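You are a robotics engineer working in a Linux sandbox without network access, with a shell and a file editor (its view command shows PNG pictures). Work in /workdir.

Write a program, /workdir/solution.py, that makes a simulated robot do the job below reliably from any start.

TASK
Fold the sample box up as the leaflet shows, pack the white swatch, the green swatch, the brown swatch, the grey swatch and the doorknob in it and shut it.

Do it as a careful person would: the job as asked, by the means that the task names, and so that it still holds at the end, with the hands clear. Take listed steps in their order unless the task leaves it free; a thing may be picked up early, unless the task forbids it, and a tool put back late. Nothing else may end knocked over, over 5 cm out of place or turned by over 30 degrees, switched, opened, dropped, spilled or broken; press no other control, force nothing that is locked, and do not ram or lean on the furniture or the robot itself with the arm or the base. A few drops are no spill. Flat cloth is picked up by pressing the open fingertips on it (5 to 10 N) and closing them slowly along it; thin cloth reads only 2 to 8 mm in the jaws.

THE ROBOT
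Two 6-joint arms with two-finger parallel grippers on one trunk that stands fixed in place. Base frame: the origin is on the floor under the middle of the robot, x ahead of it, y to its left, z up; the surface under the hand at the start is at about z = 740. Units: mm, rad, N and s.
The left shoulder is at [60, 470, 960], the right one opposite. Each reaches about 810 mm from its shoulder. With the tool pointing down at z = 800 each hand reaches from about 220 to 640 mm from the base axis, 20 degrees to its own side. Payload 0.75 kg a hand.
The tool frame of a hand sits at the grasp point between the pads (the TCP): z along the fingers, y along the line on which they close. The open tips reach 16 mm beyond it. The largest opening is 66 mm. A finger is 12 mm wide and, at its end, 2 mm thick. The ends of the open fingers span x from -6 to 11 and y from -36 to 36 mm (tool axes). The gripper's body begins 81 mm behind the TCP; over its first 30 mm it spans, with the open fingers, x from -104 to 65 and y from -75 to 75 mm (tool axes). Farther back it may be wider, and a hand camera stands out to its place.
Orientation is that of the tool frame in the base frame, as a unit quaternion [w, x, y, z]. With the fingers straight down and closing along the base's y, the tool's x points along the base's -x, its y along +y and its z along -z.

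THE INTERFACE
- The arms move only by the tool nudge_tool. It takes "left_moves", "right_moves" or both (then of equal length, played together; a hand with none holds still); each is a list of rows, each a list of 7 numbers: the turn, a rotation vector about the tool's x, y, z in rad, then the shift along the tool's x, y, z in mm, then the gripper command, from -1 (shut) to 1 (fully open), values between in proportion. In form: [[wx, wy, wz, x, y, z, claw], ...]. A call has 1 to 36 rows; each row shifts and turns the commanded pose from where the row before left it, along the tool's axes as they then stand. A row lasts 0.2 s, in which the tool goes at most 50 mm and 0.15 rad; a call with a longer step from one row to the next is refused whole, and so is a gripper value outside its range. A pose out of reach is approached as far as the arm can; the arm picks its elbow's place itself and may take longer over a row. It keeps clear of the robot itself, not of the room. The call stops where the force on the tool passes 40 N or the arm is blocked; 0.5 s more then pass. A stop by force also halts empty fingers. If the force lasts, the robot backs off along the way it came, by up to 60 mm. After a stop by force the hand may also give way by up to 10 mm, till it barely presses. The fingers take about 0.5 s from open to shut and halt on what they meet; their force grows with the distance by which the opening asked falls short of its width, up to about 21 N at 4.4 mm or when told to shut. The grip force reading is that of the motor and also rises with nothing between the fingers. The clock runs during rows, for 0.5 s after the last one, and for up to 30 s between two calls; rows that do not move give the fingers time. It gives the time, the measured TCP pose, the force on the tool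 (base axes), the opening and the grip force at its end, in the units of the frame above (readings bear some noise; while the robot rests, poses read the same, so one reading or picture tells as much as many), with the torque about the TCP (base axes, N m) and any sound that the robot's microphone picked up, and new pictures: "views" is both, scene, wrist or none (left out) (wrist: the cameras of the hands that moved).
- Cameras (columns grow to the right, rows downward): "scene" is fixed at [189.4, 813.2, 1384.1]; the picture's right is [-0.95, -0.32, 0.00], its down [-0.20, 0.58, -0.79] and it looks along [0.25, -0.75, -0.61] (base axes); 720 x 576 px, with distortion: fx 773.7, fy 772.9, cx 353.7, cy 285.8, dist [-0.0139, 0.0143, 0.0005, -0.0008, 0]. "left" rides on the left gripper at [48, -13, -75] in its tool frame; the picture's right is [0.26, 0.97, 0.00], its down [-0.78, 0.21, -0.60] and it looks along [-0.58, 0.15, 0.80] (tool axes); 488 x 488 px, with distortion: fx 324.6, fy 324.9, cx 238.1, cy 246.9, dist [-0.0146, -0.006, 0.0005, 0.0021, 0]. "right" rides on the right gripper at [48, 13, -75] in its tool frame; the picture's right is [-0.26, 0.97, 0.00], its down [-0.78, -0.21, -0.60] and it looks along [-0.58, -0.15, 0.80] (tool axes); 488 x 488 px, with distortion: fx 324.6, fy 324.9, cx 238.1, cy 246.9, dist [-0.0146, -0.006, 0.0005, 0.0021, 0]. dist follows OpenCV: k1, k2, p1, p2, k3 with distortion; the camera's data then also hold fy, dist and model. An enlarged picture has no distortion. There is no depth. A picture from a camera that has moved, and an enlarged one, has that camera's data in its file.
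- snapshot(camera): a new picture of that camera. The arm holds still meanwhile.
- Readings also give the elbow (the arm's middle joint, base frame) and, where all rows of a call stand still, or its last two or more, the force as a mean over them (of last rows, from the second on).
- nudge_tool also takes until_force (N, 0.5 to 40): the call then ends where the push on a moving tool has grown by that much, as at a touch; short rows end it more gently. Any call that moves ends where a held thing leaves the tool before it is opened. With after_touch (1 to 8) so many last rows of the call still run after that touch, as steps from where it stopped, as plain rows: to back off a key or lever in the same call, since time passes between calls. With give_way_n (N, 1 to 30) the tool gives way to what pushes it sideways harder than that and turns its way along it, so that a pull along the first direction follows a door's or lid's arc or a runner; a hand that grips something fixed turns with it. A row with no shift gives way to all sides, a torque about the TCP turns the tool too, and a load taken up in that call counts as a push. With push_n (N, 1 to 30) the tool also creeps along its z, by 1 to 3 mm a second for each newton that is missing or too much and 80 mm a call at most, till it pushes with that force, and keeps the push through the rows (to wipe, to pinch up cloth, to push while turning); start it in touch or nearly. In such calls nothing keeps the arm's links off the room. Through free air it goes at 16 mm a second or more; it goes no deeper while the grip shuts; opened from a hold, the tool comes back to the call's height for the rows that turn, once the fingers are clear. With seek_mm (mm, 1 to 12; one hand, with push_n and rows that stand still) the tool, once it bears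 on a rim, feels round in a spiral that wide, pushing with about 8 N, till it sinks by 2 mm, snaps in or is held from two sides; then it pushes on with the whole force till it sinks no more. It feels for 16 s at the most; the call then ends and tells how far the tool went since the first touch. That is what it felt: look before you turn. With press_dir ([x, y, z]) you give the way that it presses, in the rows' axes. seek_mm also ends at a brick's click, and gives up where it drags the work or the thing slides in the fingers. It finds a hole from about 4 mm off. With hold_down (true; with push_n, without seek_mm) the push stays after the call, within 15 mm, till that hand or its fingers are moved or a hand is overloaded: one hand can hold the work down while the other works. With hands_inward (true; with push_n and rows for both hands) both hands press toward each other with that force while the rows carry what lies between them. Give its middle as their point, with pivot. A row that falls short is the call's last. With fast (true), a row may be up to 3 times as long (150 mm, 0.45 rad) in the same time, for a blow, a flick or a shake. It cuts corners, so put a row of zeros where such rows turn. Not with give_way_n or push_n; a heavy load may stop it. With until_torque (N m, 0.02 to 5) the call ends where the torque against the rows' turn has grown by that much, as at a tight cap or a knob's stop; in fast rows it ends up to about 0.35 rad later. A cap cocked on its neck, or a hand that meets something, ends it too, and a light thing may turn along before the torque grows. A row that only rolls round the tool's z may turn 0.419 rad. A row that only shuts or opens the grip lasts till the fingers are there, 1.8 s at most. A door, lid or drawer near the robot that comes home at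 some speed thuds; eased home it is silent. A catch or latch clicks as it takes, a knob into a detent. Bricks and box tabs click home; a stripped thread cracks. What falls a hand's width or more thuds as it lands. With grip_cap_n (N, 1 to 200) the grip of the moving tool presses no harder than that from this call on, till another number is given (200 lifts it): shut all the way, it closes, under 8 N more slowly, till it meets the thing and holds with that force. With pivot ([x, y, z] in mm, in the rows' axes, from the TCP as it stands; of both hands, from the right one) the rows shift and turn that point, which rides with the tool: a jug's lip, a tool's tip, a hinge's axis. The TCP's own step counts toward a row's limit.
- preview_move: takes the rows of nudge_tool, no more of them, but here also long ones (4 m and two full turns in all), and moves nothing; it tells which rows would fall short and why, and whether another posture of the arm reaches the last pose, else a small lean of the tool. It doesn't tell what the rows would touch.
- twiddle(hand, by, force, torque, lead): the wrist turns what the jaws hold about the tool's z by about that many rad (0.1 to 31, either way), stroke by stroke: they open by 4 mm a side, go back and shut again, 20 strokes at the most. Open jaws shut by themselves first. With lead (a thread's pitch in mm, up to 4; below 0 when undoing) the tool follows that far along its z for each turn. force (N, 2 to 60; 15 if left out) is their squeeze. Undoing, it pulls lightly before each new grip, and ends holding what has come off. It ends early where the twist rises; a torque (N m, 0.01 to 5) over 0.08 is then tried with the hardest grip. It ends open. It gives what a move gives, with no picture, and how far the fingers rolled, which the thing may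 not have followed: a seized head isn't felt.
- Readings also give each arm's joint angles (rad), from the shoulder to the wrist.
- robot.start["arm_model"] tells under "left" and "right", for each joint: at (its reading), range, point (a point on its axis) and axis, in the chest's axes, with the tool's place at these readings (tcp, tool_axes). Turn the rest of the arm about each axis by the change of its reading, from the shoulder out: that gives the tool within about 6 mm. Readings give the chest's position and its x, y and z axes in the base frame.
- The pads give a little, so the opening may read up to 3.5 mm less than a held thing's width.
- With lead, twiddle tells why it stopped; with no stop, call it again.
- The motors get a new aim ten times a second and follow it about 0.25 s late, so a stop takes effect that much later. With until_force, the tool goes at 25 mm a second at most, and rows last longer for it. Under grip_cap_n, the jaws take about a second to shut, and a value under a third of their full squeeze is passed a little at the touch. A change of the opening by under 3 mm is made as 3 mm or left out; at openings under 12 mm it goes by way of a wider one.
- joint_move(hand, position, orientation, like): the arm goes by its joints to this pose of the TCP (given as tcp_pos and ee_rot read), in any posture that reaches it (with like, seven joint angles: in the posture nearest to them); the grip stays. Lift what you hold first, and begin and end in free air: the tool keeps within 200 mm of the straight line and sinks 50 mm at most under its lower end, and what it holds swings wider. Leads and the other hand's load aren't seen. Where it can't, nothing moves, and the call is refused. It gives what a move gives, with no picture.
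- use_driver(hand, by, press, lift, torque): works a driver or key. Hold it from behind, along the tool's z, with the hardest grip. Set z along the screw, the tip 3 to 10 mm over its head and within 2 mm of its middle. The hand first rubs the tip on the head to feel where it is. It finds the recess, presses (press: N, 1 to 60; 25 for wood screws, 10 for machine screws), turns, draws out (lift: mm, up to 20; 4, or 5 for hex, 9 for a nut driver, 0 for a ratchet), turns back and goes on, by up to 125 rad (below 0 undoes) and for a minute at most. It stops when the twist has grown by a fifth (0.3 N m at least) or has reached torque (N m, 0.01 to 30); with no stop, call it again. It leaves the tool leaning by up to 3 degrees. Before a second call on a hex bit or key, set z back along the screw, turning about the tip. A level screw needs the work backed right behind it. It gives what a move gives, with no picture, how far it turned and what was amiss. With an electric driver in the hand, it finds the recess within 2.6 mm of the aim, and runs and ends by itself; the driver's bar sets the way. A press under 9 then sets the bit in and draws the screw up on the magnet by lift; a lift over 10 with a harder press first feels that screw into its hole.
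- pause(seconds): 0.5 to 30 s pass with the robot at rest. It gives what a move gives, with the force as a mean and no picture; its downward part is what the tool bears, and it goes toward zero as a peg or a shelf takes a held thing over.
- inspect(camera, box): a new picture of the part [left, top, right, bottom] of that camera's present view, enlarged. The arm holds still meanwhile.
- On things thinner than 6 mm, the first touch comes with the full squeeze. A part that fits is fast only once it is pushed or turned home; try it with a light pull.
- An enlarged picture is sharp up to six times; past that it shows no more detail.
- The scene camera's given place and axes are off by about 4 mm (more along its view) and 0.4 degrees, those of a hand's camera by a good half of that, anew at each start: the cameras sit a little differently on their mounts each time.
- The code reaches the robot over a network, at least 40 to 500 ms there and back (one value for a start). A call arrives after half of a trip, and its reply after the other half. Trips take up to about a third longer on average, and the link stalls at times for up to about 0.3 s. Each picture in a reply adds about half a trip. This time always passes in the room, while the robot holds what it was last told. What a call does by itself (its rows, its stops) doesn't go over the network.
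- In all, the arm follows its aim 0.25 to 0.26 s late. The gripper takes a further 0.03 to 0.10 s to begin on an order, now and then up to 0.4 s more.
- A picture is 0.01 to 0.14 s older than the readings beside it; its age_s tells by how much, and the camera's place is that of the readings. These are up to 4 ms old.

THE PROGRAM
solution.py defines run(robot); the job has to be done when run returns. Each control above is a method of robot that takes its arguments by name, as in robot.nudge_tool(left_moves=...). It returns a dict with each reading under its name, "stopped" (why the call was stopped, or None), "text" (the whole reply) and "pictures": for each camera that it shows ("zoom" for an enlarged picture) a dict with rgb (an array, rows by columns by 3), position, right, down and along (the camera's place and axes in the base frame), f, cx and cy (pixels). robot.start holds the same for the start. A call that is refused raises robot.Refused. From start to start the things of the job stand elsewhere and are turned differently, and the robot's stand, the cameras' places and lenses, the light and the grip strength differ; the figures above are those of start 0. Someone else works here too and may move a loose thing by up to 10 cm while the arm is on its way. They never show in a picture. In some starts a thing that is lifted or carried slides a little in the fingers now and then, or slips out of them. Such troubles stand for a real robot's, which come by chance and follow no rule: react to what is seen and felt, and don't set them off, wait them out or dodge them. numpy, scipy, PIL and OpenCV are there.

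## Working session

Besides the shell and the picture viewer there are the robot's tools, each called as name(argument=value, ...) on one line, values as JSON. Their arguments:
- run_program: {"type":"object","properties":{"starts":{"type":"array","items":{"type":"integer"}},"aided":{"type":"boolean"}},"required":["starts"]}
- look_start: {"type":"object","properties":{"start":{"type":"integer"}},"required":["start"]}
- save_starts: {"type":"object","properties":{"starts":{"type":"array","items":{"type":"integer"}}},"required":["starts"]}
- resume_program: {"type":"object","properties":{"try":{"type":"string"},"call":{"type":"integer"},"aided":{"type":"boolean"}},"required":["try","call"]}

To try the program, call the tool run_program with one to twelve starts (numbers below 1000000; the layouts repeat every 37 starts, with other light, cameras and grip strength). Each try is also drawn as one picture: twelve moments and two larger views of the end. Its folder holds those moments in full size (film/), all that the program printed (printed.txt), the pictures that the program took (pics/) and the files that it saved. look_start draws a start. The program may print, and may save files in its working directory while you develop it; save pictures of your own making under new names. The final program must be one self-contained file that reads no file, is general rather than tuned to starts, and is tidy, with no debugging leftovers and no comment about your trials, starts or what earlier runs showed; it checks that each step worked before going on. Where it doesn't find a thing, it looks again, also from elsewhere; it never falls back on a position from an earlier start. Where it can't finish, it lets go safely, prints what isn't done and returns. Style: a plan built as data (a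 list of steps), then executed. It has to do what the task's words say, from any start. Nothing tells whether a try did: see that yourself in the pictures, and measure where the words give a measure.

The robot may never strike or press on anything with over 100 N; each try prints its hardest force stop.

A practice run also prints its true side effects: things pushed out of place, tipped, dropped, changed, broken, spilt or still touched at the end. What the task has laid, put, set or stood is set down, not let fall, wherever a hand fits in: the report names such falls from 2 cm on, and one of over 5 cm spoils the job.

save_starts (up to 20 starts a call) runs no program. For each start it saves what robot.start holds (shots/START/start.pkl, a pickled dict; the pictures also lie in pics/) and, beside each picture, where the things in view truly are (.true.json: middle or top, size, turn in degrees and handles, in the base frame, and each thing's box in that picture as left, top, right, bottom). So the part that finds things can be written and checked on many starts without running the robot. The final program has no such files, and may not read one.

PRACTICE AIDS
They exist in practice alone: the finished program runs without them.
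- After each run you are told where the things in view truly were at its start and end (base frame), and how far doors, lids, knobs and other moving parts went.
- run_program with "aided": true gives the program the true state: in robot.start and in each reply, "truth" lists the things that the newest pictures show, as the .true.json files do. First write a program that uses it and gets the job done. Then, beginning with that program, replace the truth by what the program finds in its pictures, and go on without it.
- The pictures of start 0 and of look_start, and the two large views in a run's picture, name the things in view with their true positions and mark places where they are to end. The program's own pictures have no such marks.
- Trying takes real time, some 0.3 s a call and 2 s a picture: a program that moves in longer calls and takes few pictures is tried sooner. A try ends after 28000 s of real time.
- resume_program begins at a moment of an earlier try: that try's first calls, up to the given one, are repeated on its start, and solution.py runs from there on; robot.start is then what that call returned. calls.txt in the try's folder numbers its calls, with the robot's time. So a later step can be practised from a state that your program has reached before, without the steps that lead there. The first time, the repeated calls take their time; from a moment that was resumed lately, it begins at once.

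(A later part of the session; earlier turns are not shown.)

```bash
cd /workdir && cat vis.py dev.py dev3.py
```

```text
from kin import *
HALF=[(0,199.6),(42,199.6),(44,202.7),(74,202.7),(76,199.6),(100.8,199.6),(103.8,142.8),(109.7,142.8),(109.7,149.3),(145.6,149.3),(155.5,129.5),(155.5,88.2),(157.5,88.2),
(157.5,-88.2),(155.5,-88.2),(155.5,-127),(146,-147),(110,-147),(110,-149.5),(122.7,-158.3),(135.3,-176.2),(144.5,-195),(144.5,-293),(102,-308),(102,-315.3),(96,-315.3),(85,-358),(0,-358)]
def outline(half=None):
    h=np.array(HALF if half is None else half,float); return np.vstack([h,(h*[-1,1])[-2:0:-1]])
def samples(poly,step=5.,minlen=10):
    P=[];N=[];I=[]
    for i,(a,b) in enumerate(zip(poly,np.roll(poly,-1,0))):
        L=np.linalg.norm(b-a)
        if L<minlen: continue
        d=(b-a)/L; k=max(1,int((L-4)/step))
        for t in (np.arange(k)+.5)/k: P.append(a+d*(2+t*(L-4))); N.append([-d[1],d[0]]); I.append(i)
    return np.array(P),np.array(N),np.array(I)
def redness(p):
    a=cv2.GaussianBlur(p['rgb'].astype('f4'),(0,0),0.8)
    return (a[...,0]-a[...,1])/(a.sum(-1)+20)
def grab(im,xy): return cv2.remap(im,xy[...,0].astype('f4'),xy[...,1].astype('f4'),cv2.INTER_LINEAR,borderMode=cv2.BORDER_CONSTANT,borderValue=np.nan)
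def edges(im,xy,n,rng):
    t=np.arange(-rng-6,rng+6.01,0.5); v=grab(im,xy[:,None]+n[:,None]*t[None,:,None])
    k=12
    ins=(v[:,:-2*k]+v[:,3:-2*k+3]+v[:,6:-2*k+6])/3; out=(v[:,2*k:]+v[:,2*k-3:-3]+v[:,2*k-6:-6])/3
    g=v[:,k-2:-k-2]-v[:,k+2:-k+2]
    sc=np.where((ins>0.018)&(out<-0.018),g,0); sc=np.nan_to_num(sc)
    tt=t[k:-k]; j=np.argmax(sc*(1-0.4*np.abs(tt)/rng),1); i=np.arange(len(xy))
    jj=np.clip(j[:,None]+np.arange(-3,4),0,len(tt)-1); w=np.nan_to_num(g[i[:,None],jj]); w=np.maximum(w-0.5*w.max(1,keepdims=True),0)+1e-9
    return (tt[jj]*w).sum(1)/w.sum(1), sc[i,j]>0.015
def fit_cam(p,C,B,half=None):
    im=redness(p); P2,N2,I=samples(outline(half)); N=np.c_[N2,0*N2[:,0]]
    C=inv(B)@C
    for rng in [45,45,30,20,12,8,5,3,3,2]:
        facing=((C[:2,3]-P2)*N2).sum(1)>0
        P=np.c_[P2,np.where(facing,0,3.)]
        xy=project(p,C,P); d=project(p,C,P+np.c_[N2[:,1],-N2[:,0],0*N2[:,0]])-xy; n=np.c_[-d[:,1],d[:,0]]; n/=np.linalg.norm(n,axis=1,keepdims=True)+1e-9
        n*=np.sign(((project(p,C,P+N)-xy)*n).sum(1))[:,None]
        e,ok=edges(im,xy,n,rng); ok&=tf(inv(C),P)[:,2]>30
        if ok.sum()<15: return None
        J=np.stack([((project(p,C@pose(rv(x[:3]*1e-4),x[3:]*.01),P)-xy)*n).sum(1) for x in np.eye(6)],1)/([1e-4]*3+[.01]*3)
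        x=np.zeros(6); prior=np.diag([1/.05**2]*3+[1/15.**2]*3)*(rng/3)**2*(1 if rng>4 else .05)
        for it in range(6):
            w=ok/(1+((e-J@x)/(rng/4))**2); H=J.T@(J*w[:,None]); x=np.linalg.solve(H+prior,J.T@(w*e))
        C=C@pose(rv(x[:3]),x[3:])
    res=e-J@x
    return dict(P=P[ok],q=(xy+n*e[:,None])[ok],nn=n[ok],C=B@C,n=ok.sum(),rms=np.sqrt((res[ok]**2).mean()),H=H,res=res,ok=ok,I=I,xy=xy,mm=res/np.maximum(((project(p,C,P+N)-project(p,C,P))*n).sum(1),1e-3))
from boxm import *
import pickle,itertools
np.set_printoptions(precision=1,suppress=True,linewidth=200)
OTHER={'left':'right','right':'left'}
def up(T,d): return pose(T[:3,:3],T[:3,3]+[0,0,d])
class Job(Rig):
    def __init__(s,robot):
        super().__init__(robot); s.ang={}; s.calls=0; s.claim={h:None for h in SIGN}
    def take(s,r):
        s.calls+=1
        snd=[l for l in r['text'].split('\n') if l and not l.startswith(('left','right','clock','chest','stopped','stops','truth','true'))]
        if snd: print('   TEXT',[x[:100] for x in snd])
        return super().take(r)
    @property
    def B(s): return flat(s.boxes[-1])
    def sync(s):
        b,a=truth(s.r['truth']); s.boxes[-1]=b; s.ang.update(a)
    def rep(s,n,h=None,off=(0,0,15.5)):
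        x='' if h is None else '%s w%.0f f%s '%(tf(inv(s.B)@s.arm[h].true(),off).round(),s.r[h+'_width'],np.round(np.array(s.r[h+'_ft_force'])@s.B[:3,:3]).astype(int))
        print(n,x+brief(s.r))
    def solve_path(s,h,Ts):
        a=s.arm[h]; qs=[]; q=None
        try:
            for T in Ts: q=a.motor(T,np.array([0,0,0,0,1.,0])+(ik(h,T) if ik(h,T) is not None else 0) if q is None else q); qs.append(q)
        except ValueError: return None
        qs=np.array(qs)
        return None if len(qs)>1 and np.abs(np.diff(qs,axis=0)).max()>2 else qs
    def best(s,h,cands,avoid=None,w=66,skip=None):
        """cands: (cost, poses, payload); picks the one that reaches with most margin and room"""
        out=[]; card=None if skip is None else cloud(s.B,s.ang,skip)
        for cost,Ts,pay in cands:
            qs=s.solve_path(h,Ts)
            if qs is None: continue
            m=min((qs-QMIN).min(),(QMAX-qs).min(),np.abs(qs[:,4]).min()-.15,(qs[:,2].min()-.35)/2)/D
            A=np.vstack([balls(h,T,q,w) for T,q in zip(Ts,qs)]); c=room(A); o=60 if avoid is None else gap(A,avoid)
            k=gap(A,card) if card is not None and len(card) else 99
            out.append((cost+max(0,15-m)*.6+max(0,20-c)*1.+max(0,40-o)*.5+max(0,10-k)*2,(round(m),round(c),round(o),round(k)),A,pay))
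        if not out: raise RuntimeError(h+' cannot reach')
        b=min(out,key=lambda t:t[0]); return b
    def travel(s,grip=None,views=None,**goals):
        paths={}
        for h,T in goals.items():
            a=s.arm[h]; q0=a.at; q1=s.solve_path(h,[T])[0]; n=max(2,int(np.abs(q1-q0).max()/.25)+1); z=min(a.goal()[2,3],T[2,3]); P=[]
            for t in np.arange(1,n+1)/n:
                X=a.true(q0+(q1-q0)*t); X[2,3]=max(X[2,3],z); P.append(W(X,grip))
            paths[h]=P
        return s.move(step=40,free=True,views=views,**paths)
    def park(s,*hs): s.travel(**{h:home(h) for h in hs})
    def land(s,h,T,force,**kw):
        s.move(free=True,**{h:up(T,14)}); s.move(step=4,**{h:up(T,-1)}); s.press(h,[0,0,-10]); return s.press(h,[0,0,-force],**kw)
    def leave(s,h,d=90,grip=None,**kw):
        a=s.arm[h]; a.at=a.q.copy(); T=a.true(); return s.move(**{h:[W(T,None,rows=2),W(up(T,8),grip,step=5),up(T,d)]},**kw)
    def holds(s,h,spots):
        C=[]
        for k,p in enumerate(spots):
            p=tf(s.B,[*p,3]); rad=np.arctan2(*(p-SHOULDER[h])[1::-1])
            for t,da,roll in itertools.product((10,20,30,40),(-40,-20,0,20,40),(0,90,-90,150,-150)):
                R=rz(rad+da*D)@ry(np.pi-t*D)@rz(roll*D); low=np.abs(R[2,:2])@[5.5,2]; T=tip(R,p+[0,0,low])
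                C.append((k*.3+t*.08+abs(roll)*.005,[up(T,70),T],T))
        return C
    def hold(s,h,spots,avoid,force=20):
        c,m,A,T=s.best(h,s.holds(h,spots),avoid,0,()); print('hold',h,m,tf(inv(s.B)@T,[0,0,15.5]))
        s.travel(grip=-1,**{h:up(T,70)}); s.land(h,T,force); s.claim[h]=A; s.rep('held',h)
    def shift(s,h,n,b,spots=(0,20,-20,40,-40)):
        th=s.ang[n]; M=flat(b)@inv(s.B); C=[]
        for (i,x),beta,sx in itertools.product(enumerate(spots),(0,10,-10,20,-20),(1,-1)):
            T=s.jaws(s.crease(n),th-90,beta,sx,rx(th*D)@[x,24,0],0); C.append((i*.3+abs(beta)*.15,[up(T,60),T,M@T,up(M@T,60)],T))
        _,m,A,T=s.best(h,C,None,40); print('shift',m); T=inv(s.B)@T
        s.travel(grip=.3,views='wrist',**{h:up(s.B@T,60)}); s.sync(); b0=s.boxes[-1]
        s.move(step=12,free=True,**{h:s.B@T}); s.move(hold=3,opt=dict(grip_cap_n=200),**{h:W(None,-1,rows=3)}); s.rep('pinched',h)
        s.move(step=8,**{h:[up(flat(b0+(b-b0)*t)@T,1) for t in np.linspace(0,1,5)]}); s.rep('moved',h)
        s.move(views='wrist',**{h:[W(None,.3,rows=3),up(flat(b)@T,60)]}); s.sync(); s.rep('shifted')
    def side(s,h,n,spots,holdspots,upto=135):
        s.prise(h,n,51,spots)
        _,m,A,P=s.best(h,s.pushes(n,51,spots,upto)); print('push',m)
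        s.hold(OTHER[h],holdspots,np.vstack([A,s.body(h)])); s.sync(); _,m,A,P=s.best(h,s.pushes(n,51,spots,upto),s.claim[OTHER[h]]); s.push(h,P,n)
    def body(s,h): a=s.arm[h]; return balls(h,a.true(),a.q,s.r[h+'_width'])
    def free(s,h): s.leave(h); s.claim[h]=None; s.park(h)
    def crease(s,n): return frames(s.B,s.ang)[PANELS[n][0]]@HINGE[n]
    def jaws(s,H,alpha,beta,sx,p,off):
        """tool pose in the crease's frame: rolled by alpha, leaning by beta; the point off (y: outward) of the tips lies at p"""
        R=rx(alpha*D)@ry(beta*D)@np.diag([sx,-sx,-1.]); return H@tip(R,p,[5.5*sx*np.sign(beta),-sx*off,15.5])
    def stroke(s,H,k,r,th0,th1,a0=-2.6,amax=32):
        """poses and openings that carry the flap's end from th0 to th1 while the inner tip stays on the parent"""
        x,beta,sx,d=k; out=[]
        end=lambda th:(rx(th*D)@[0,r,-1.5]+[0,d,-1.5])[1:]
        E=end(th0); h=max(0,(rx(-a0*D)@[0,*E])[2])
        for th in np.linspace(th0,th1,max(2,int((th1-th0)/6)+1)):
            E=end(th); rho=np.hypot(*E); al=np.clip(np.arctan2(E[1],E[0])/D-np.arcsin(min(1,h/rho))/D,a0,amax)
            _,y,z=rx(-al*D)@[0,*E]; w=y-z*np.tan(5*D); out.append((s.jaws(H,al,beta,sx,[x,-d,1],-w/2),w,al,th))
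        return out
    def prise(s,h,n,r,spots,cap=12,bias=2,press=25,d=None,seq=(28,46)):
        d=59.5-r if d is None else d
        def path(k):
            H=s.crease(n); P=[s.jaws(H,a,k[1],k[2],[k[0],-d,1.5],-w/2) for a,w in((-2.6,66),(15,66),(32,66))]
            return [up(P[0],50)]+P
        _,m,A,k=s.best(h,[(i*.3+abs(beta)*.15,path((x,beta,sx,d)),(x,beta,sx,d)) for i,x in enumerate(spots) for beta in(0,8,-8,16,-16,24,-24) for sx in(1,-1)],s.claim[OTHER[h]])
        print('prise',n,m,k); P=path(k); s.travel(grip=1,views='wrist',**{h:P[0]}); s.sync(); P=path(k); H=s.crease(n)
        s.land(h,P[1],press); f=np.array([0,0,-press]); G=lambda w:np.clip(w/33-1,-1,1); th0=s.ang.get(n,0)+(s.ang['inner'] if n=='top' else 0); a0=-2.6; arm=s.arm[h]
        def seat():
            p=tf(inv(H)@arm.true(),[5.5*k[2]*np.sign(k[1]),k[2]*33,15.5]); return H@pose(p=[p[0]-k[0],0,p[2]-1]),-p[1]
        for i in range(3):
            m=np.array(s.r[h+'_moment'])@H[:3,0]/(press*.033); H2,d2=seat(); print('  bal %.2f d %.1f dz %.1f'%(m,d2,H2[2,3]-H[2,3]))
            if -.7<m<.05: break
            a0+=np.clip((m+.3)*.9,-.8,1); s.move(**{h:W(s.jaws(H2,a0,k[1],k[2],[k[0],-d2,1],-33),1,f,rows=2)})
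        H,d=seat(); k=(*k[:3],d)
        for th1 in seq:
            S=s.stroke(H,k,r,th0,th1,a0); fb=f-H[:3,1]*bias
            s.move(hold=3,step=3,opt=dict(grip_cap_n=cap),**{h:[W(S[0][0],G(S[0][1]-10),fb,rows=2)]}); s.rep(' shut g%.0f'%s.r[h+'_finger_force'],h)
            s.move(step=4,hold=8,views='wrist',**{h:[W(T,G(w-10),fb) for T,w,al,th in S[1:]]}); s.rep(' up %.0f a%.0f w%.0f'%(th1,S[-1][2],S[-1][1]),h)
            s.move(step=5,views='wrist',**{h:[W(s.jaws(H,S[-1][2],k[1],k[2],[k[0],-d,1],-33),1,f),W(s.jaws(H,a0,k[1],k[2],[k[0],-d,1],-33),1,f,step=8)]}); s.sync(); th0=s.ang[n]+(s.ang['inner'] if n=='top' else 0); s.rep(' set',h)
        s.leave(h,60)
    def pushes(s,n,r,spots,upto,stiff=4.4,tilts=(0,-12,-24,12)):
        C=[]; H=s.crease(n); th0=s.ang[n]
        for (i,x),beta,sx,al in itertools.product(enumerate(spots),(0,10,-10,20,-20,30,-30),(1,-1),tilts):
            P=[]; lap0=min(17,r*np.sin(th0*D)-3); a=al
            for k,th in enumerate([th0]+list(np.linspace(th0,upto,14))):
                lap=np.interp(th,[th0,85],[lap0,min(lap0,11)]); pad=min(th,85+al) if 0 else max(th,85+al)
                a=al+max(0,th-110)*.8*(al<0); pad=max(th,85+a)
                p=rx(th*D)@[0,r,-1.5]-rx(pad*D)@[0,lap,0]+[x,6*(k==0),0]
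                f=H[:3,:3]@rx(th*D)@[0,0,stiff*min(th-th0,.43*th+7)/(r-lap*(th>85+a))]
                P.append(W(s.jaws(H,a,beta,sx,p,33),1,f))
            C.append((i*.3+abs(beta)*.12+al*.05,[up(P[0].T,50)]+[w.T for w in P[::2]],P))
        return C
    def push(s,h,P,n,wait=6):
        s.travel(grip=1,**{h:up(P[0].T,50)}); s.move(free=True,**{h:P[0]}); s.move(step=5,views='wrist',**{h:P[1:]}); s.rep('pushed',h)
        print('  lag',s.crease(n)[:3,:3].T@(s.arm[h].goal()-s.arm[h].true())[:3,3]); s.take(s.robot.pause(seconds=wait)); s.rep(' held')
        back=[W(w.T,1,w.force*.4) for w in P[-3:5:-2]]; T=pose(back[-1].T[:3,:3],back[-1].T[:3,3]+s.crease(n)[:3,1]*8)
        s.move(step=10,views='wrist',**{h:back+[T,W(up(T,50),step=30)]}); s.sync(); s.rep('set')
def ear(s,h,n,upto=135,wait=5):
    H=s.crease(n); th0=s.ang.get(n,0); up_=np.sign(H[2,0]); C=[]
    for beta,sx,ph in itertools.product((0,10,-10,20,-20),(1,-1),(0,25,50)):
        P=[]
        for k,th in enumerate([th0]+list(np.linspace(th0,upto,14))):
            turn=np.clip(th,ph,upto-ph); E=H@pose(rx(th*D)); nrm=(H@pose(rx(turn*D)))[:3,2]; nrm=unit(nrm*[1,1,0])
            R=aim(DOWN,np.cross(nrm,DOWN)*sx); rad=unit((H[:3,3]-SHOULDER[h])*[1,1,0]); R=rv(np.cross(DOWN,rad)*beta*D)@R
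            p=tf(E,[up_*(106.5+20),36,-1.5-7*(k==0)]); sg=-np.sign(R[:,1]@nrm)
            pad=np.array([[x,sg*y,z] for x,y,z in((6,33,15.5),(-5,33,15.5),(14,35.8,-16),(-17,35.8,-16))]); out=((pad-[0,sg*33,15.5])@R.T@E[:3,2]).max()
            P.append(W(tip(R,p-E[:3,2]*out,[0,sg*33,15.5]),1,E[:3,2]*1.2*min(th-th0,.43*th+7)/36))
        C.append((abs(beta)*.2+ph*.1,[up(P[0].T,60)]+[w.T for w in P[::2]],P))
    return C
def ear_go(s,h,n,wait=5):
    s.sync(); _,m,A,P=s.best(h,ear(s,h,n),s.claim[OTHER[h]]); print('ear',n,m)
    s.travel(grip=1,**{h:up(P[0].T,60)}); s.move(free=True,step=15,**{h:P[0]}); s.move(step=10,views='wrist',**{h:P[1:]}); s.rep('pushed',h); s.take(s.robot.pause(seconds=wait))
    back=[W(w.T,1) for w in P[-3:6:-2]]
    s.move(step=14,views='wrist',**{h:back+[W(up(back[-1].T,60),step=30)]}); s.sync(); s.rep('set')
def play(robot,steps,resume=None):
    if resume:
        g=pickle.load(open(resume,'rb')); g.robot=robot; g.r=robot.start; first=g.step
    else: g=Job(robot); first=0
    for i in range(first,len(steps)):
        steps[i](g); g.step=i+1; rb,r=g.robot,g.r; g.robot=g.r=None
        pickle.dump(g,open(f'st{i+1}.pkl','wb')); g.robot,g.r=rb,r; print(f'== step {i+1} done, call {g.calls}')
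from dev2 import *
RAD={'near side':51,'far side':51,'near wing':42.5,'far wing':42.5,'tuck':42.7,'top':56.9,'inner':50.1}
def profile(n,th):
    """outer face of the flap in the crease's frame: root and end (y, z)"""
    if n=='top': o=rx(th/2*D)@[0,6.8,0]; r=50.1
    else: o=np.zeros(3); r=RAD[n]
    return (o+rx(th*D)@[0,0,-1.5])[1:],(o+rx(th*D)@[0,r,-1.5])[1:]
def stroke2(n,d,th0,th1,a0,amax):
    rel=lambda p,al:(rx(-al*D)@[0,p[0]+d,p[1]-1.5])[1:]
    h=max(0,rel(profile(n,th0)[1],a0)[1]); out=[]
    for th in np.linspace(th0,th1,max(2,int((th1-th0)/6)+1)):
        A,E=profile(n,th); e=rel(E,0); al=np.clip(np.arctan2(e[1],e[0])/D-np.arcsin(min(1,h/np.hypot(*e)))/D,a0,amax)
        if th0>45: al=max(al,a0+(amax-a0)*min(1,(th-th0)/35))
        a,e=rel(A,al),rel(E,al); w=e[0]-e[1]*np.tan(5*D)
        if a[1]<0<e[1]: w=max(w,a[0]+(e[0]-a[0])*-a[1]/(e[1]-a[1]))
        out.append((al,w,th))
    return out
def crease(s,h,n,spots,top,goal,amax=45,betas=(0,6,-6,12,-12)):
    arm=s.arm[h]; H0=lambda:s.crease(n)
    def depth(th): return min(66-profile(n,th)[1][0]-(4.5 if n=='top' else 6.5 if th<20 else 4),(1.5 if n=='inner' else 11)+50*(th>5),(.8 if top<160 else .88)*RAD[n])
    def path(k,d):
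        P=[s.jaws(H0(),a,k[1],k[2],[k[0],-d,1.5],-w/2) for a,w in((-2.6,66),(10,66),(20,66),(33,66),(amax,50),(amax,0))]
        return [up(P[0],50)]+P
    _,m,A,k=s.best(h,[(i*.3+abs(beta)*.5,path((x,beta,sx),9),(x,beta,sx)) for i,x in enumerate(spots) for beta in betas for sx in(1,-1)],s.claim[OTHER[h]])
    x,beta,sx=k; P=path(k,depth(angle(s,n))); s.travel(grip=1,views='wrist',**{h:P[0]}); s.sync()
    rad=(P[1][:3,3]-SHOULDER[h])*[1,1,0]; back=max(0,unit(rad)@H0()[:3,1])
    print('crease',n,m,k,'reach %.0f back %.1f'%(np.linalg.norm(rad),back))
    press=24+5*back; bias=3+5*back
    def seat():
        T=inv(H)@arm.true(); p=tf(T,[5.5*sx*np.sign(beta),sx*s.r[h+'_width']/2,15.5]); return p,np.arctan2(-sx*T[2,1],-sx*T[1,1])/D
    def at(H,al,w): return s.jaws(H,al,beta,sx,[x,-d,1],-w/2)
    for i in range(7):
        th0=angle(s,n); H=H0(); d=depth(th0); a0=np.interp(th0,[1,4,12,40],[-2.6,-2.2,0,3])
        s.land(h,at(H,a0,66),22)
        p,al=seat(); H=H@pose(p=[p[0]-x,p[1]+d,p[2]-1]); dd=-p[1]
        th1,cap,over,wait=(25+23*(n in('top','inner')),7,8,3) if th0<5 else (th0+50,7,8,3) if th0<26 else (120,12,4,1) if th0<50 else (top,200,0,5)
        S=stroke2(n,dd,th0,th1,a0,amax); F=lambda th:DOWN*(press-4*(th1>100))-H[:3,1]*bias if th0<50 else DOWN*np.interp(th,[90,150],[17,22])
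        s.move(hold=3,step=3,opt=dict(grip_cap_n=cap),**{h:[W(at(H,*S[0][:2]),G(S[0][1]-over),DOWN*20,rows=2)]}); w0=s.r[h+'_width']
        s.move(step=7,hold=2,**{h:[W(at(H,al,w),G(w-over),F(th)) for al,w,th in S[1:]]}); p,al=seat(); w1=s.r[h+'_width']; fz=np.array(s.r[h+'_ft_force'])@H[:3,:3]
        s.take(s.robot.pause(seconds=wait)); a2=angle_now(s,n); g=s.r[h+'_finger_force']; H=H@pose(p=[0,p[1]+d,0]); b0=s.boxes[-1][:2]
        s.move(step=8,**{h:[W(at(H,al,min(66,w1+25)),G(w1+25),DOWN*10),W(at(H,3,66),1,DOWN*10)]}); s.leave(h,15,views='wrist'); s.sync(); th0=angle(s,n)
        print('  %d d%.0f: shut w%.0f/%.0f up w%.0f/%.0f al%.0f tip%s f%s g%.0f th %.0f set %.0f'%(th1,dd,w0,S[0][1],w1,S[-1][1],al,p[1:],fz[1:].round(),g,a2,th0),s.boxes[-1][:2]-b0,s.ang.get('top') if n in('top','inner') else '')
        if th0>=goal: break
    s.move(**{h:up(arm.goal(),65)}); s.rep('done')
def roll2(s,h,holdspots,zt=28):
    def path(sx):
        H=s.crease('front'); f=lambda y,z:H[:3,:3]@[0,y,z]
        def key(y,z,al,w,F=(0,0)): return W(s.jaws(H,al,0,sx,[0,y,z],w/2),G(w),f(*F))
        def arc(V,s1,z,F):
            L=rx(90*D)@([0,51.2,0]+rx(V/2*D)@[0,6.8,0]+rx(V*D)@[0,s1,-1.5]); d=np.array([0,1.5,z])-L
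            return key(1.5,z,min(0,np.arctan2(d[2],d[1])/D),np.linalg.norm(d),F)
        return [[key(68,60,-45,66),key(68,8,-45,66),key(68,-.5,-45,66,(0,-5))],[key(45,-.5,-45,66,(-5,-4))],[key(28,10,-45,66,(-5,0))],[key(12,22,-45,62,(-5,1))],[key(1.5,zt,-42,56,(-7,0))],
                [arc(105,33,zt,(-6,-3))],[arc(120,33,zt,(-4,-6))],[arc(135,34,25,(-2,-7))],[arc(150,36,22,(0,-6))],[arc(165,38,18,(0,-4))],[arc(178,40,14,(0,-2))]]
    _,m,A,sx=s.best(h,[(0,[w.T for p in path(sx) for w in p],sx) for sx in(1,-1)],s.claim[OTHER[h]],50); print('roll',m,sx)
    s.hold(OTHER[h],holdspots,np.vstack([A,s.body(h)]),22)
    s.travel(grip=1,views='wrist',**{h:up(path(sx)[0][0].T,20)}); s.sync(); P=path(sx)
    for p in P: s.move(step=7,views='both',opt=dict(grip_cap_n=200),**{h:p}); s.rep(' roll %s'%tf(inv(s.B)@p[-1].T,[0,0,15.5]).round(),h)
    s.move(hold=3,views='both',**{h:W(None,-1,rows=3)}); s.rep(' squeezed',h); s.take(s.robot.pause(seconds=3)); s.rep(' held')
    s.move(views='both',**{h:[W(None,.2,rows=3),up(P[-1][-1].T,80)]}); s.sync(); s.rep(' set')

def lift(s,h,holdspots,phi=78):
    def path(sx):
        P=[]
        for t in np.linspace(0,1,8):
            a=dict(s.ang); a['front']=s.ang['front']+(phi-s.ang['front'])*t; a['top']-=10*t
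            E=frames(s.B,a)['inner']@HINGE['inner']; P.append(tip(aim(-E[:3,1],E[:3,0]*sx),tf(E,[0,26,0])))
        return P
    _,m,A,sx=s.best(h,[(0,[path(sx)[0]@pose(p=[0,0,-45])]+path(sx),sx) for sx in(1,-1)],s.claim[OTHER[h]],30); print('front lift',m,sx)
    s.hold(OTHER[h],holdspots,np.vstack([A,s.body(h)]),22)
    s.travel(grip=.3,views='wrist',**{h:path(sx)[0]@pose(p=[0,0,-45])}); s.sync(); P=path(sx)
    s.move(step=15,free=True,**{h:P[0]}); s.move(hold=2,opt=dict(grip_cap_n=200),**{h:W(None,-1,rows=3)}); s.rep(' pinched',h)
    s.move(step=10,**{h:P[1:]}); s.rep(' turned',h); s.take(s.robot.pause(seconds=5))
    s.move(step=12,views='wrist',**{h:[P[-2],P[-3],P[-4],W(None,.3,rows=3),W(P[-4]@pose(p=[0,0,-45]),step=25),up(P[-4]@pose(p=[0,0,-45]),30)]}); s.sync(); s.rep(' set')
def roll3(s,h,zt=36):
    def path(sx):
        H=s.crease('front'); f=lambda y,z:H[:3,:3]@[0,y,z]
        def key(y,z,al,w,F=(0,0)): return W(s.jaws(H,al,0,sx,[0,y,z],w/2),G(w),f(*F))
        def arc(F,V,s1,s2,f):
            T=min(88,V-15); L=rx(F*D)@([0,51.2,0]+rx(T*D)@[0,6.8,0]+rx(V*D)@[0,s1,-1.5]); Tr=rx(F*D)@[0,s2,-1.5]; d=Tr-L
            return key(*Tr[1:],min(0,np.arctan2(d[2],d[1])/D),np.linalg.norm(d),f)
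        p=rx(s.ang['front']*D)@[0,zt,-6]
        return [[key(p[1]+45,p[2]+32,-55,66),key(*p[1:],-55,66)],[key(*(rx(62*D)@[0,zt,-1.5])[1:],-55,66,(-3,2))],[key(*(rx(80*D)@[0,zt,-1.5])[1:],-55,66,(-4,1))],
                [arc(84,85,30,zt,(-5,-1))],[arc(88,100,32,zt-2,(-5,-4))],[arc(90,115,33,30,(-4,-6))],[arc(90,130,34,26,(-3,-8))],[arc(90,145,35,22,(-1,-8))],[arc(90,160,37,18,(0,-6))],[arc(90,178,40,14,(0,-2))]]
    _,m,A,sx=s.best(h,[(0,[w.T for p in path(sx) for w in p],sx) for sx in(1,-1)],s.claim[OTHER[h]],50); print('roll',m,sx)
    s.travel(grip=1,views='wrist',**{h:up(path(sx)[0][0].T,20)}); s.sync(); P=path(sx)
    for p in P: s.move(step=7,views='both',opt=dict(grip_cap_n=200),**{h:p}); s.rep(' roll %s'%tf(inv(s.B)@p[-1].T,[0,0,15.5]).round(),h)
    s.move(hold=3,views='both',**{h:W(None,-1,rows=3)}); s.rep(' squeezed',h); s.take(s.robot.pause(seconds=3)); s.rep(' held')
    s.move(views='both',**{h:[W(None,.2,rows=3),up(P[-1][-1].T,80)]}); s.sync(); s.rep(' set')
def brace_w(n,d,th,al):
    y,z=(rx(-al*D)@[0,profile(n,th)[1][0]+d,profile(n,th)[1][1]-1.5])[1:]; return y-z*np.tan(5*D)
def brace(s,h,n,avoid,spots,th=89,d=35):
    arm=s.arm[h]
    def path(k):
        P=[s.jaws(s.crease(n),k[3],k[1],k[2],[k[0],-d,1.5],-w/2) for w in (66,brace_w(n,d,90,k[3]))]
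        return [up(P[0],70)]+P
    _,m,A,k=s.best(h,[(i*.3+abs(beta)*.1+al*.1,path((x,beta,sx,al)),(x,beta,sx,al)) for i,x in enumerate(spots) for beta in (0,10,-10,20,-20,30,-30) for sx in(1,-1) for al in (6,15,25)],avoid,60,(n,))
    print('brace',n,m,k); x,beta,sx,al=k; s.claim[h]=A
    s.travel(grip=1,views='wrist',**{h:path(k)[0]}); s.sync(); H=s.crease(n); s.land(h,path(k)[1],20)
    p=tf(inv(H)@arm.true(),[5.5*sx*np.sign(beta),sx*33,15.5]); s.braced=(H@pose(p=[p[0]-x,p[1]+d,p[2]-1]),k,d,-p[1],n); tighten(s,h,th)
def tighten(s,h,th):
    H,(x,beta,sx,al),d,dd,n=s.braced; w=brace_w(n,dd,th,al)
    s.move(step=3,views='wrist',opt=dict(grip_cap_n=200),**{h:W(s.jaws(H,al,beta,sx,[x,-d,1],-w/2),G(w+1.5),DOWN*20)}); s.rep(' braced w%.0f'%w,h)
def unbrace(s,h):
    H,(x,beta,sx,al),d,dd,n=s.braced
    s.move(step=5,**{h:W(s.jaws(H,al,beta,sx,[x,-d,1],-33),1,DOWN*12)}); s.leave(h,80); s.claim[h]=None
def fork_path(s,sx,x=0,zt=38):
    H=s.crease('front'); f=lambda y,z:H[:3,:3]@[0,y,z]
    def key(y,z,al,w,F=(0,0)): return W(s.jaws(H,al,0,sx,[x,y,z],w/2),G(w),f(*F))
    def arc(F,V,s1,s2,f):
        T=min(88,V-8); L=rx(F*D)@([0,51.2,0]+rx(T*D)@[0,6.8,0]+rx(V*D)@[0,s1,-1.5]); Tr=rx(F*D)@[0,s2,-1.5]; d=Tr-L
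        return key(*Tr[1:],min(0,np.arctan2(d[2],d[1])/D),np.linalg.norm(d),f)
    p=rx(s.ang['front']*D)@[0,40,-17]; p[2]=max(p[2],6)
    return [[key(p[1]+35,p[2]+45,-52,66),key(p[1]+35,p[2]+15,-52,66),key(*p[1:],-52,66)],[key(*(rx(62*D)@[0,zt,-1.5])[1:],-55,66,(-3,1)),key(*(rx(80*D)@[0,zt,-1.5])[1:],-58,66,(-6,0)),key(1,zt,-58,66,(-8,0))],
            [arc(90,60,28,zt,(-8,0))],[arc(90,68,30,zt-2,(-7,-12))],
            [arc(90,95,32,zt-4,(-6,-6))],[arc(90,115,33,30,(-5,-8))],[arc(90,130,34,26,(-4,-9))],[arc(90,145,35,22,(-2,-9))],[arc(90,160,37,18,(0,-7))],[arc(90,178,40,14,(0,-2))]]
def lift_path(s,sx,x=0,phi=72):
    P=[]
    for t in np.linspace(0,1,8):
        a=dict(s.ang); a['front']=s.ang['front']+(phi-s.ang['front'])*t; a['top']-=5*t
        E=frames(s.B,a)['inner']@HINGE['inner']; P.append(tip(aim(-E[:3,1],E[:3,0]*sx),tf(E,[x,26,0])))
    return [P[0]@pose(p=[0,0,-45])]+P
def front1(s,h='left'):
    _,m,A,k=s.best(h,[(0,lift_path(s,sx,x),(sx,x)) for sx in(1,-1) for x in (-30,)],None,30); print('lift',m,k)
    brace(s,OTHER[h],'far side',np.vstack([A,s.body(h)]),(20,35,0))
    s.travel(grip=.3,views='wrist',**{h:lift_path(s,*k)[0]}); s.sync(); P=lift_path(s,*k)[1:]
    s.move(step=15,free=True,**{h:P[0]}); s.move(hold=2,opt=dict(grip_cap_n=200),**{h:W(None,-1,rows=3)}); s.rep(' pinched',h)
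    s.move(step=10,**{h:P[1:]}); s.rep(' turned',h); s.take(s.robot.pause(seconds=5))
    s.move(step=12,views='wrist',**{h:[P[-2],P[-3],P[-4],W(None,.3,rows=3),W(P[-4]@pose(p=[0,0,-45]),step=25),up(P[-4]@pose(p=[0,0,-45]),30)]}); s.sync(); s.rep(' set')
def front2(s,h='left'):
    _,m,A,sx=s.best(h,[(0,[w.T for p in fork_path(s,sx) for w in p],sx) for sx in(1,-1)],s.claim[OTHER[h]],50); print('fork',m,sx); s.claim[h]=A
    s.travel(grip=1,views='wrist',**{h:up(fork_path(s,sx)[0][0].T,20)}); s.sync(); s.P=fork_path(s,sx)
    for p in s.P[:4]: s.move(step=7,views='both',opt=dict(grip_cap_n=200),**{h:p}); s.rep(' fork %s'%tf(inv(s.B)@p[-1].T,[0,0,15.5]).round(),h)
    tighten(s,OTHER[h],92)
def front3(s,h='left'):
    unbrace(s,OTHER[h]); s.rep(' alone',h); brace(s,OTHER[h],'near side',s.claim[h],(-20,-35,0),92); s.rep(' both',h)
def front4(s,h='left'):
    for p in s.P[4:]: s.move(step=7,views='both',**{h:p}); s.rep(' fork %s'%tf(inv(s.B)@p[-1].T,[0,0,15.5]).round(),h)
    s.move(hold=3,views='both',**{h:W(None,-1,rows=3)}); s.rep(' squeezed',h); s.take(s.robot.pause(seconds=3)); s.rep(' held')
def front5(s,h='left'):
    s.move(views='both',**{h:[W(None,.2,rows=3),up(s.P[-1][-1].T,80)]}); s.sync(); s.rep(' set')
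```

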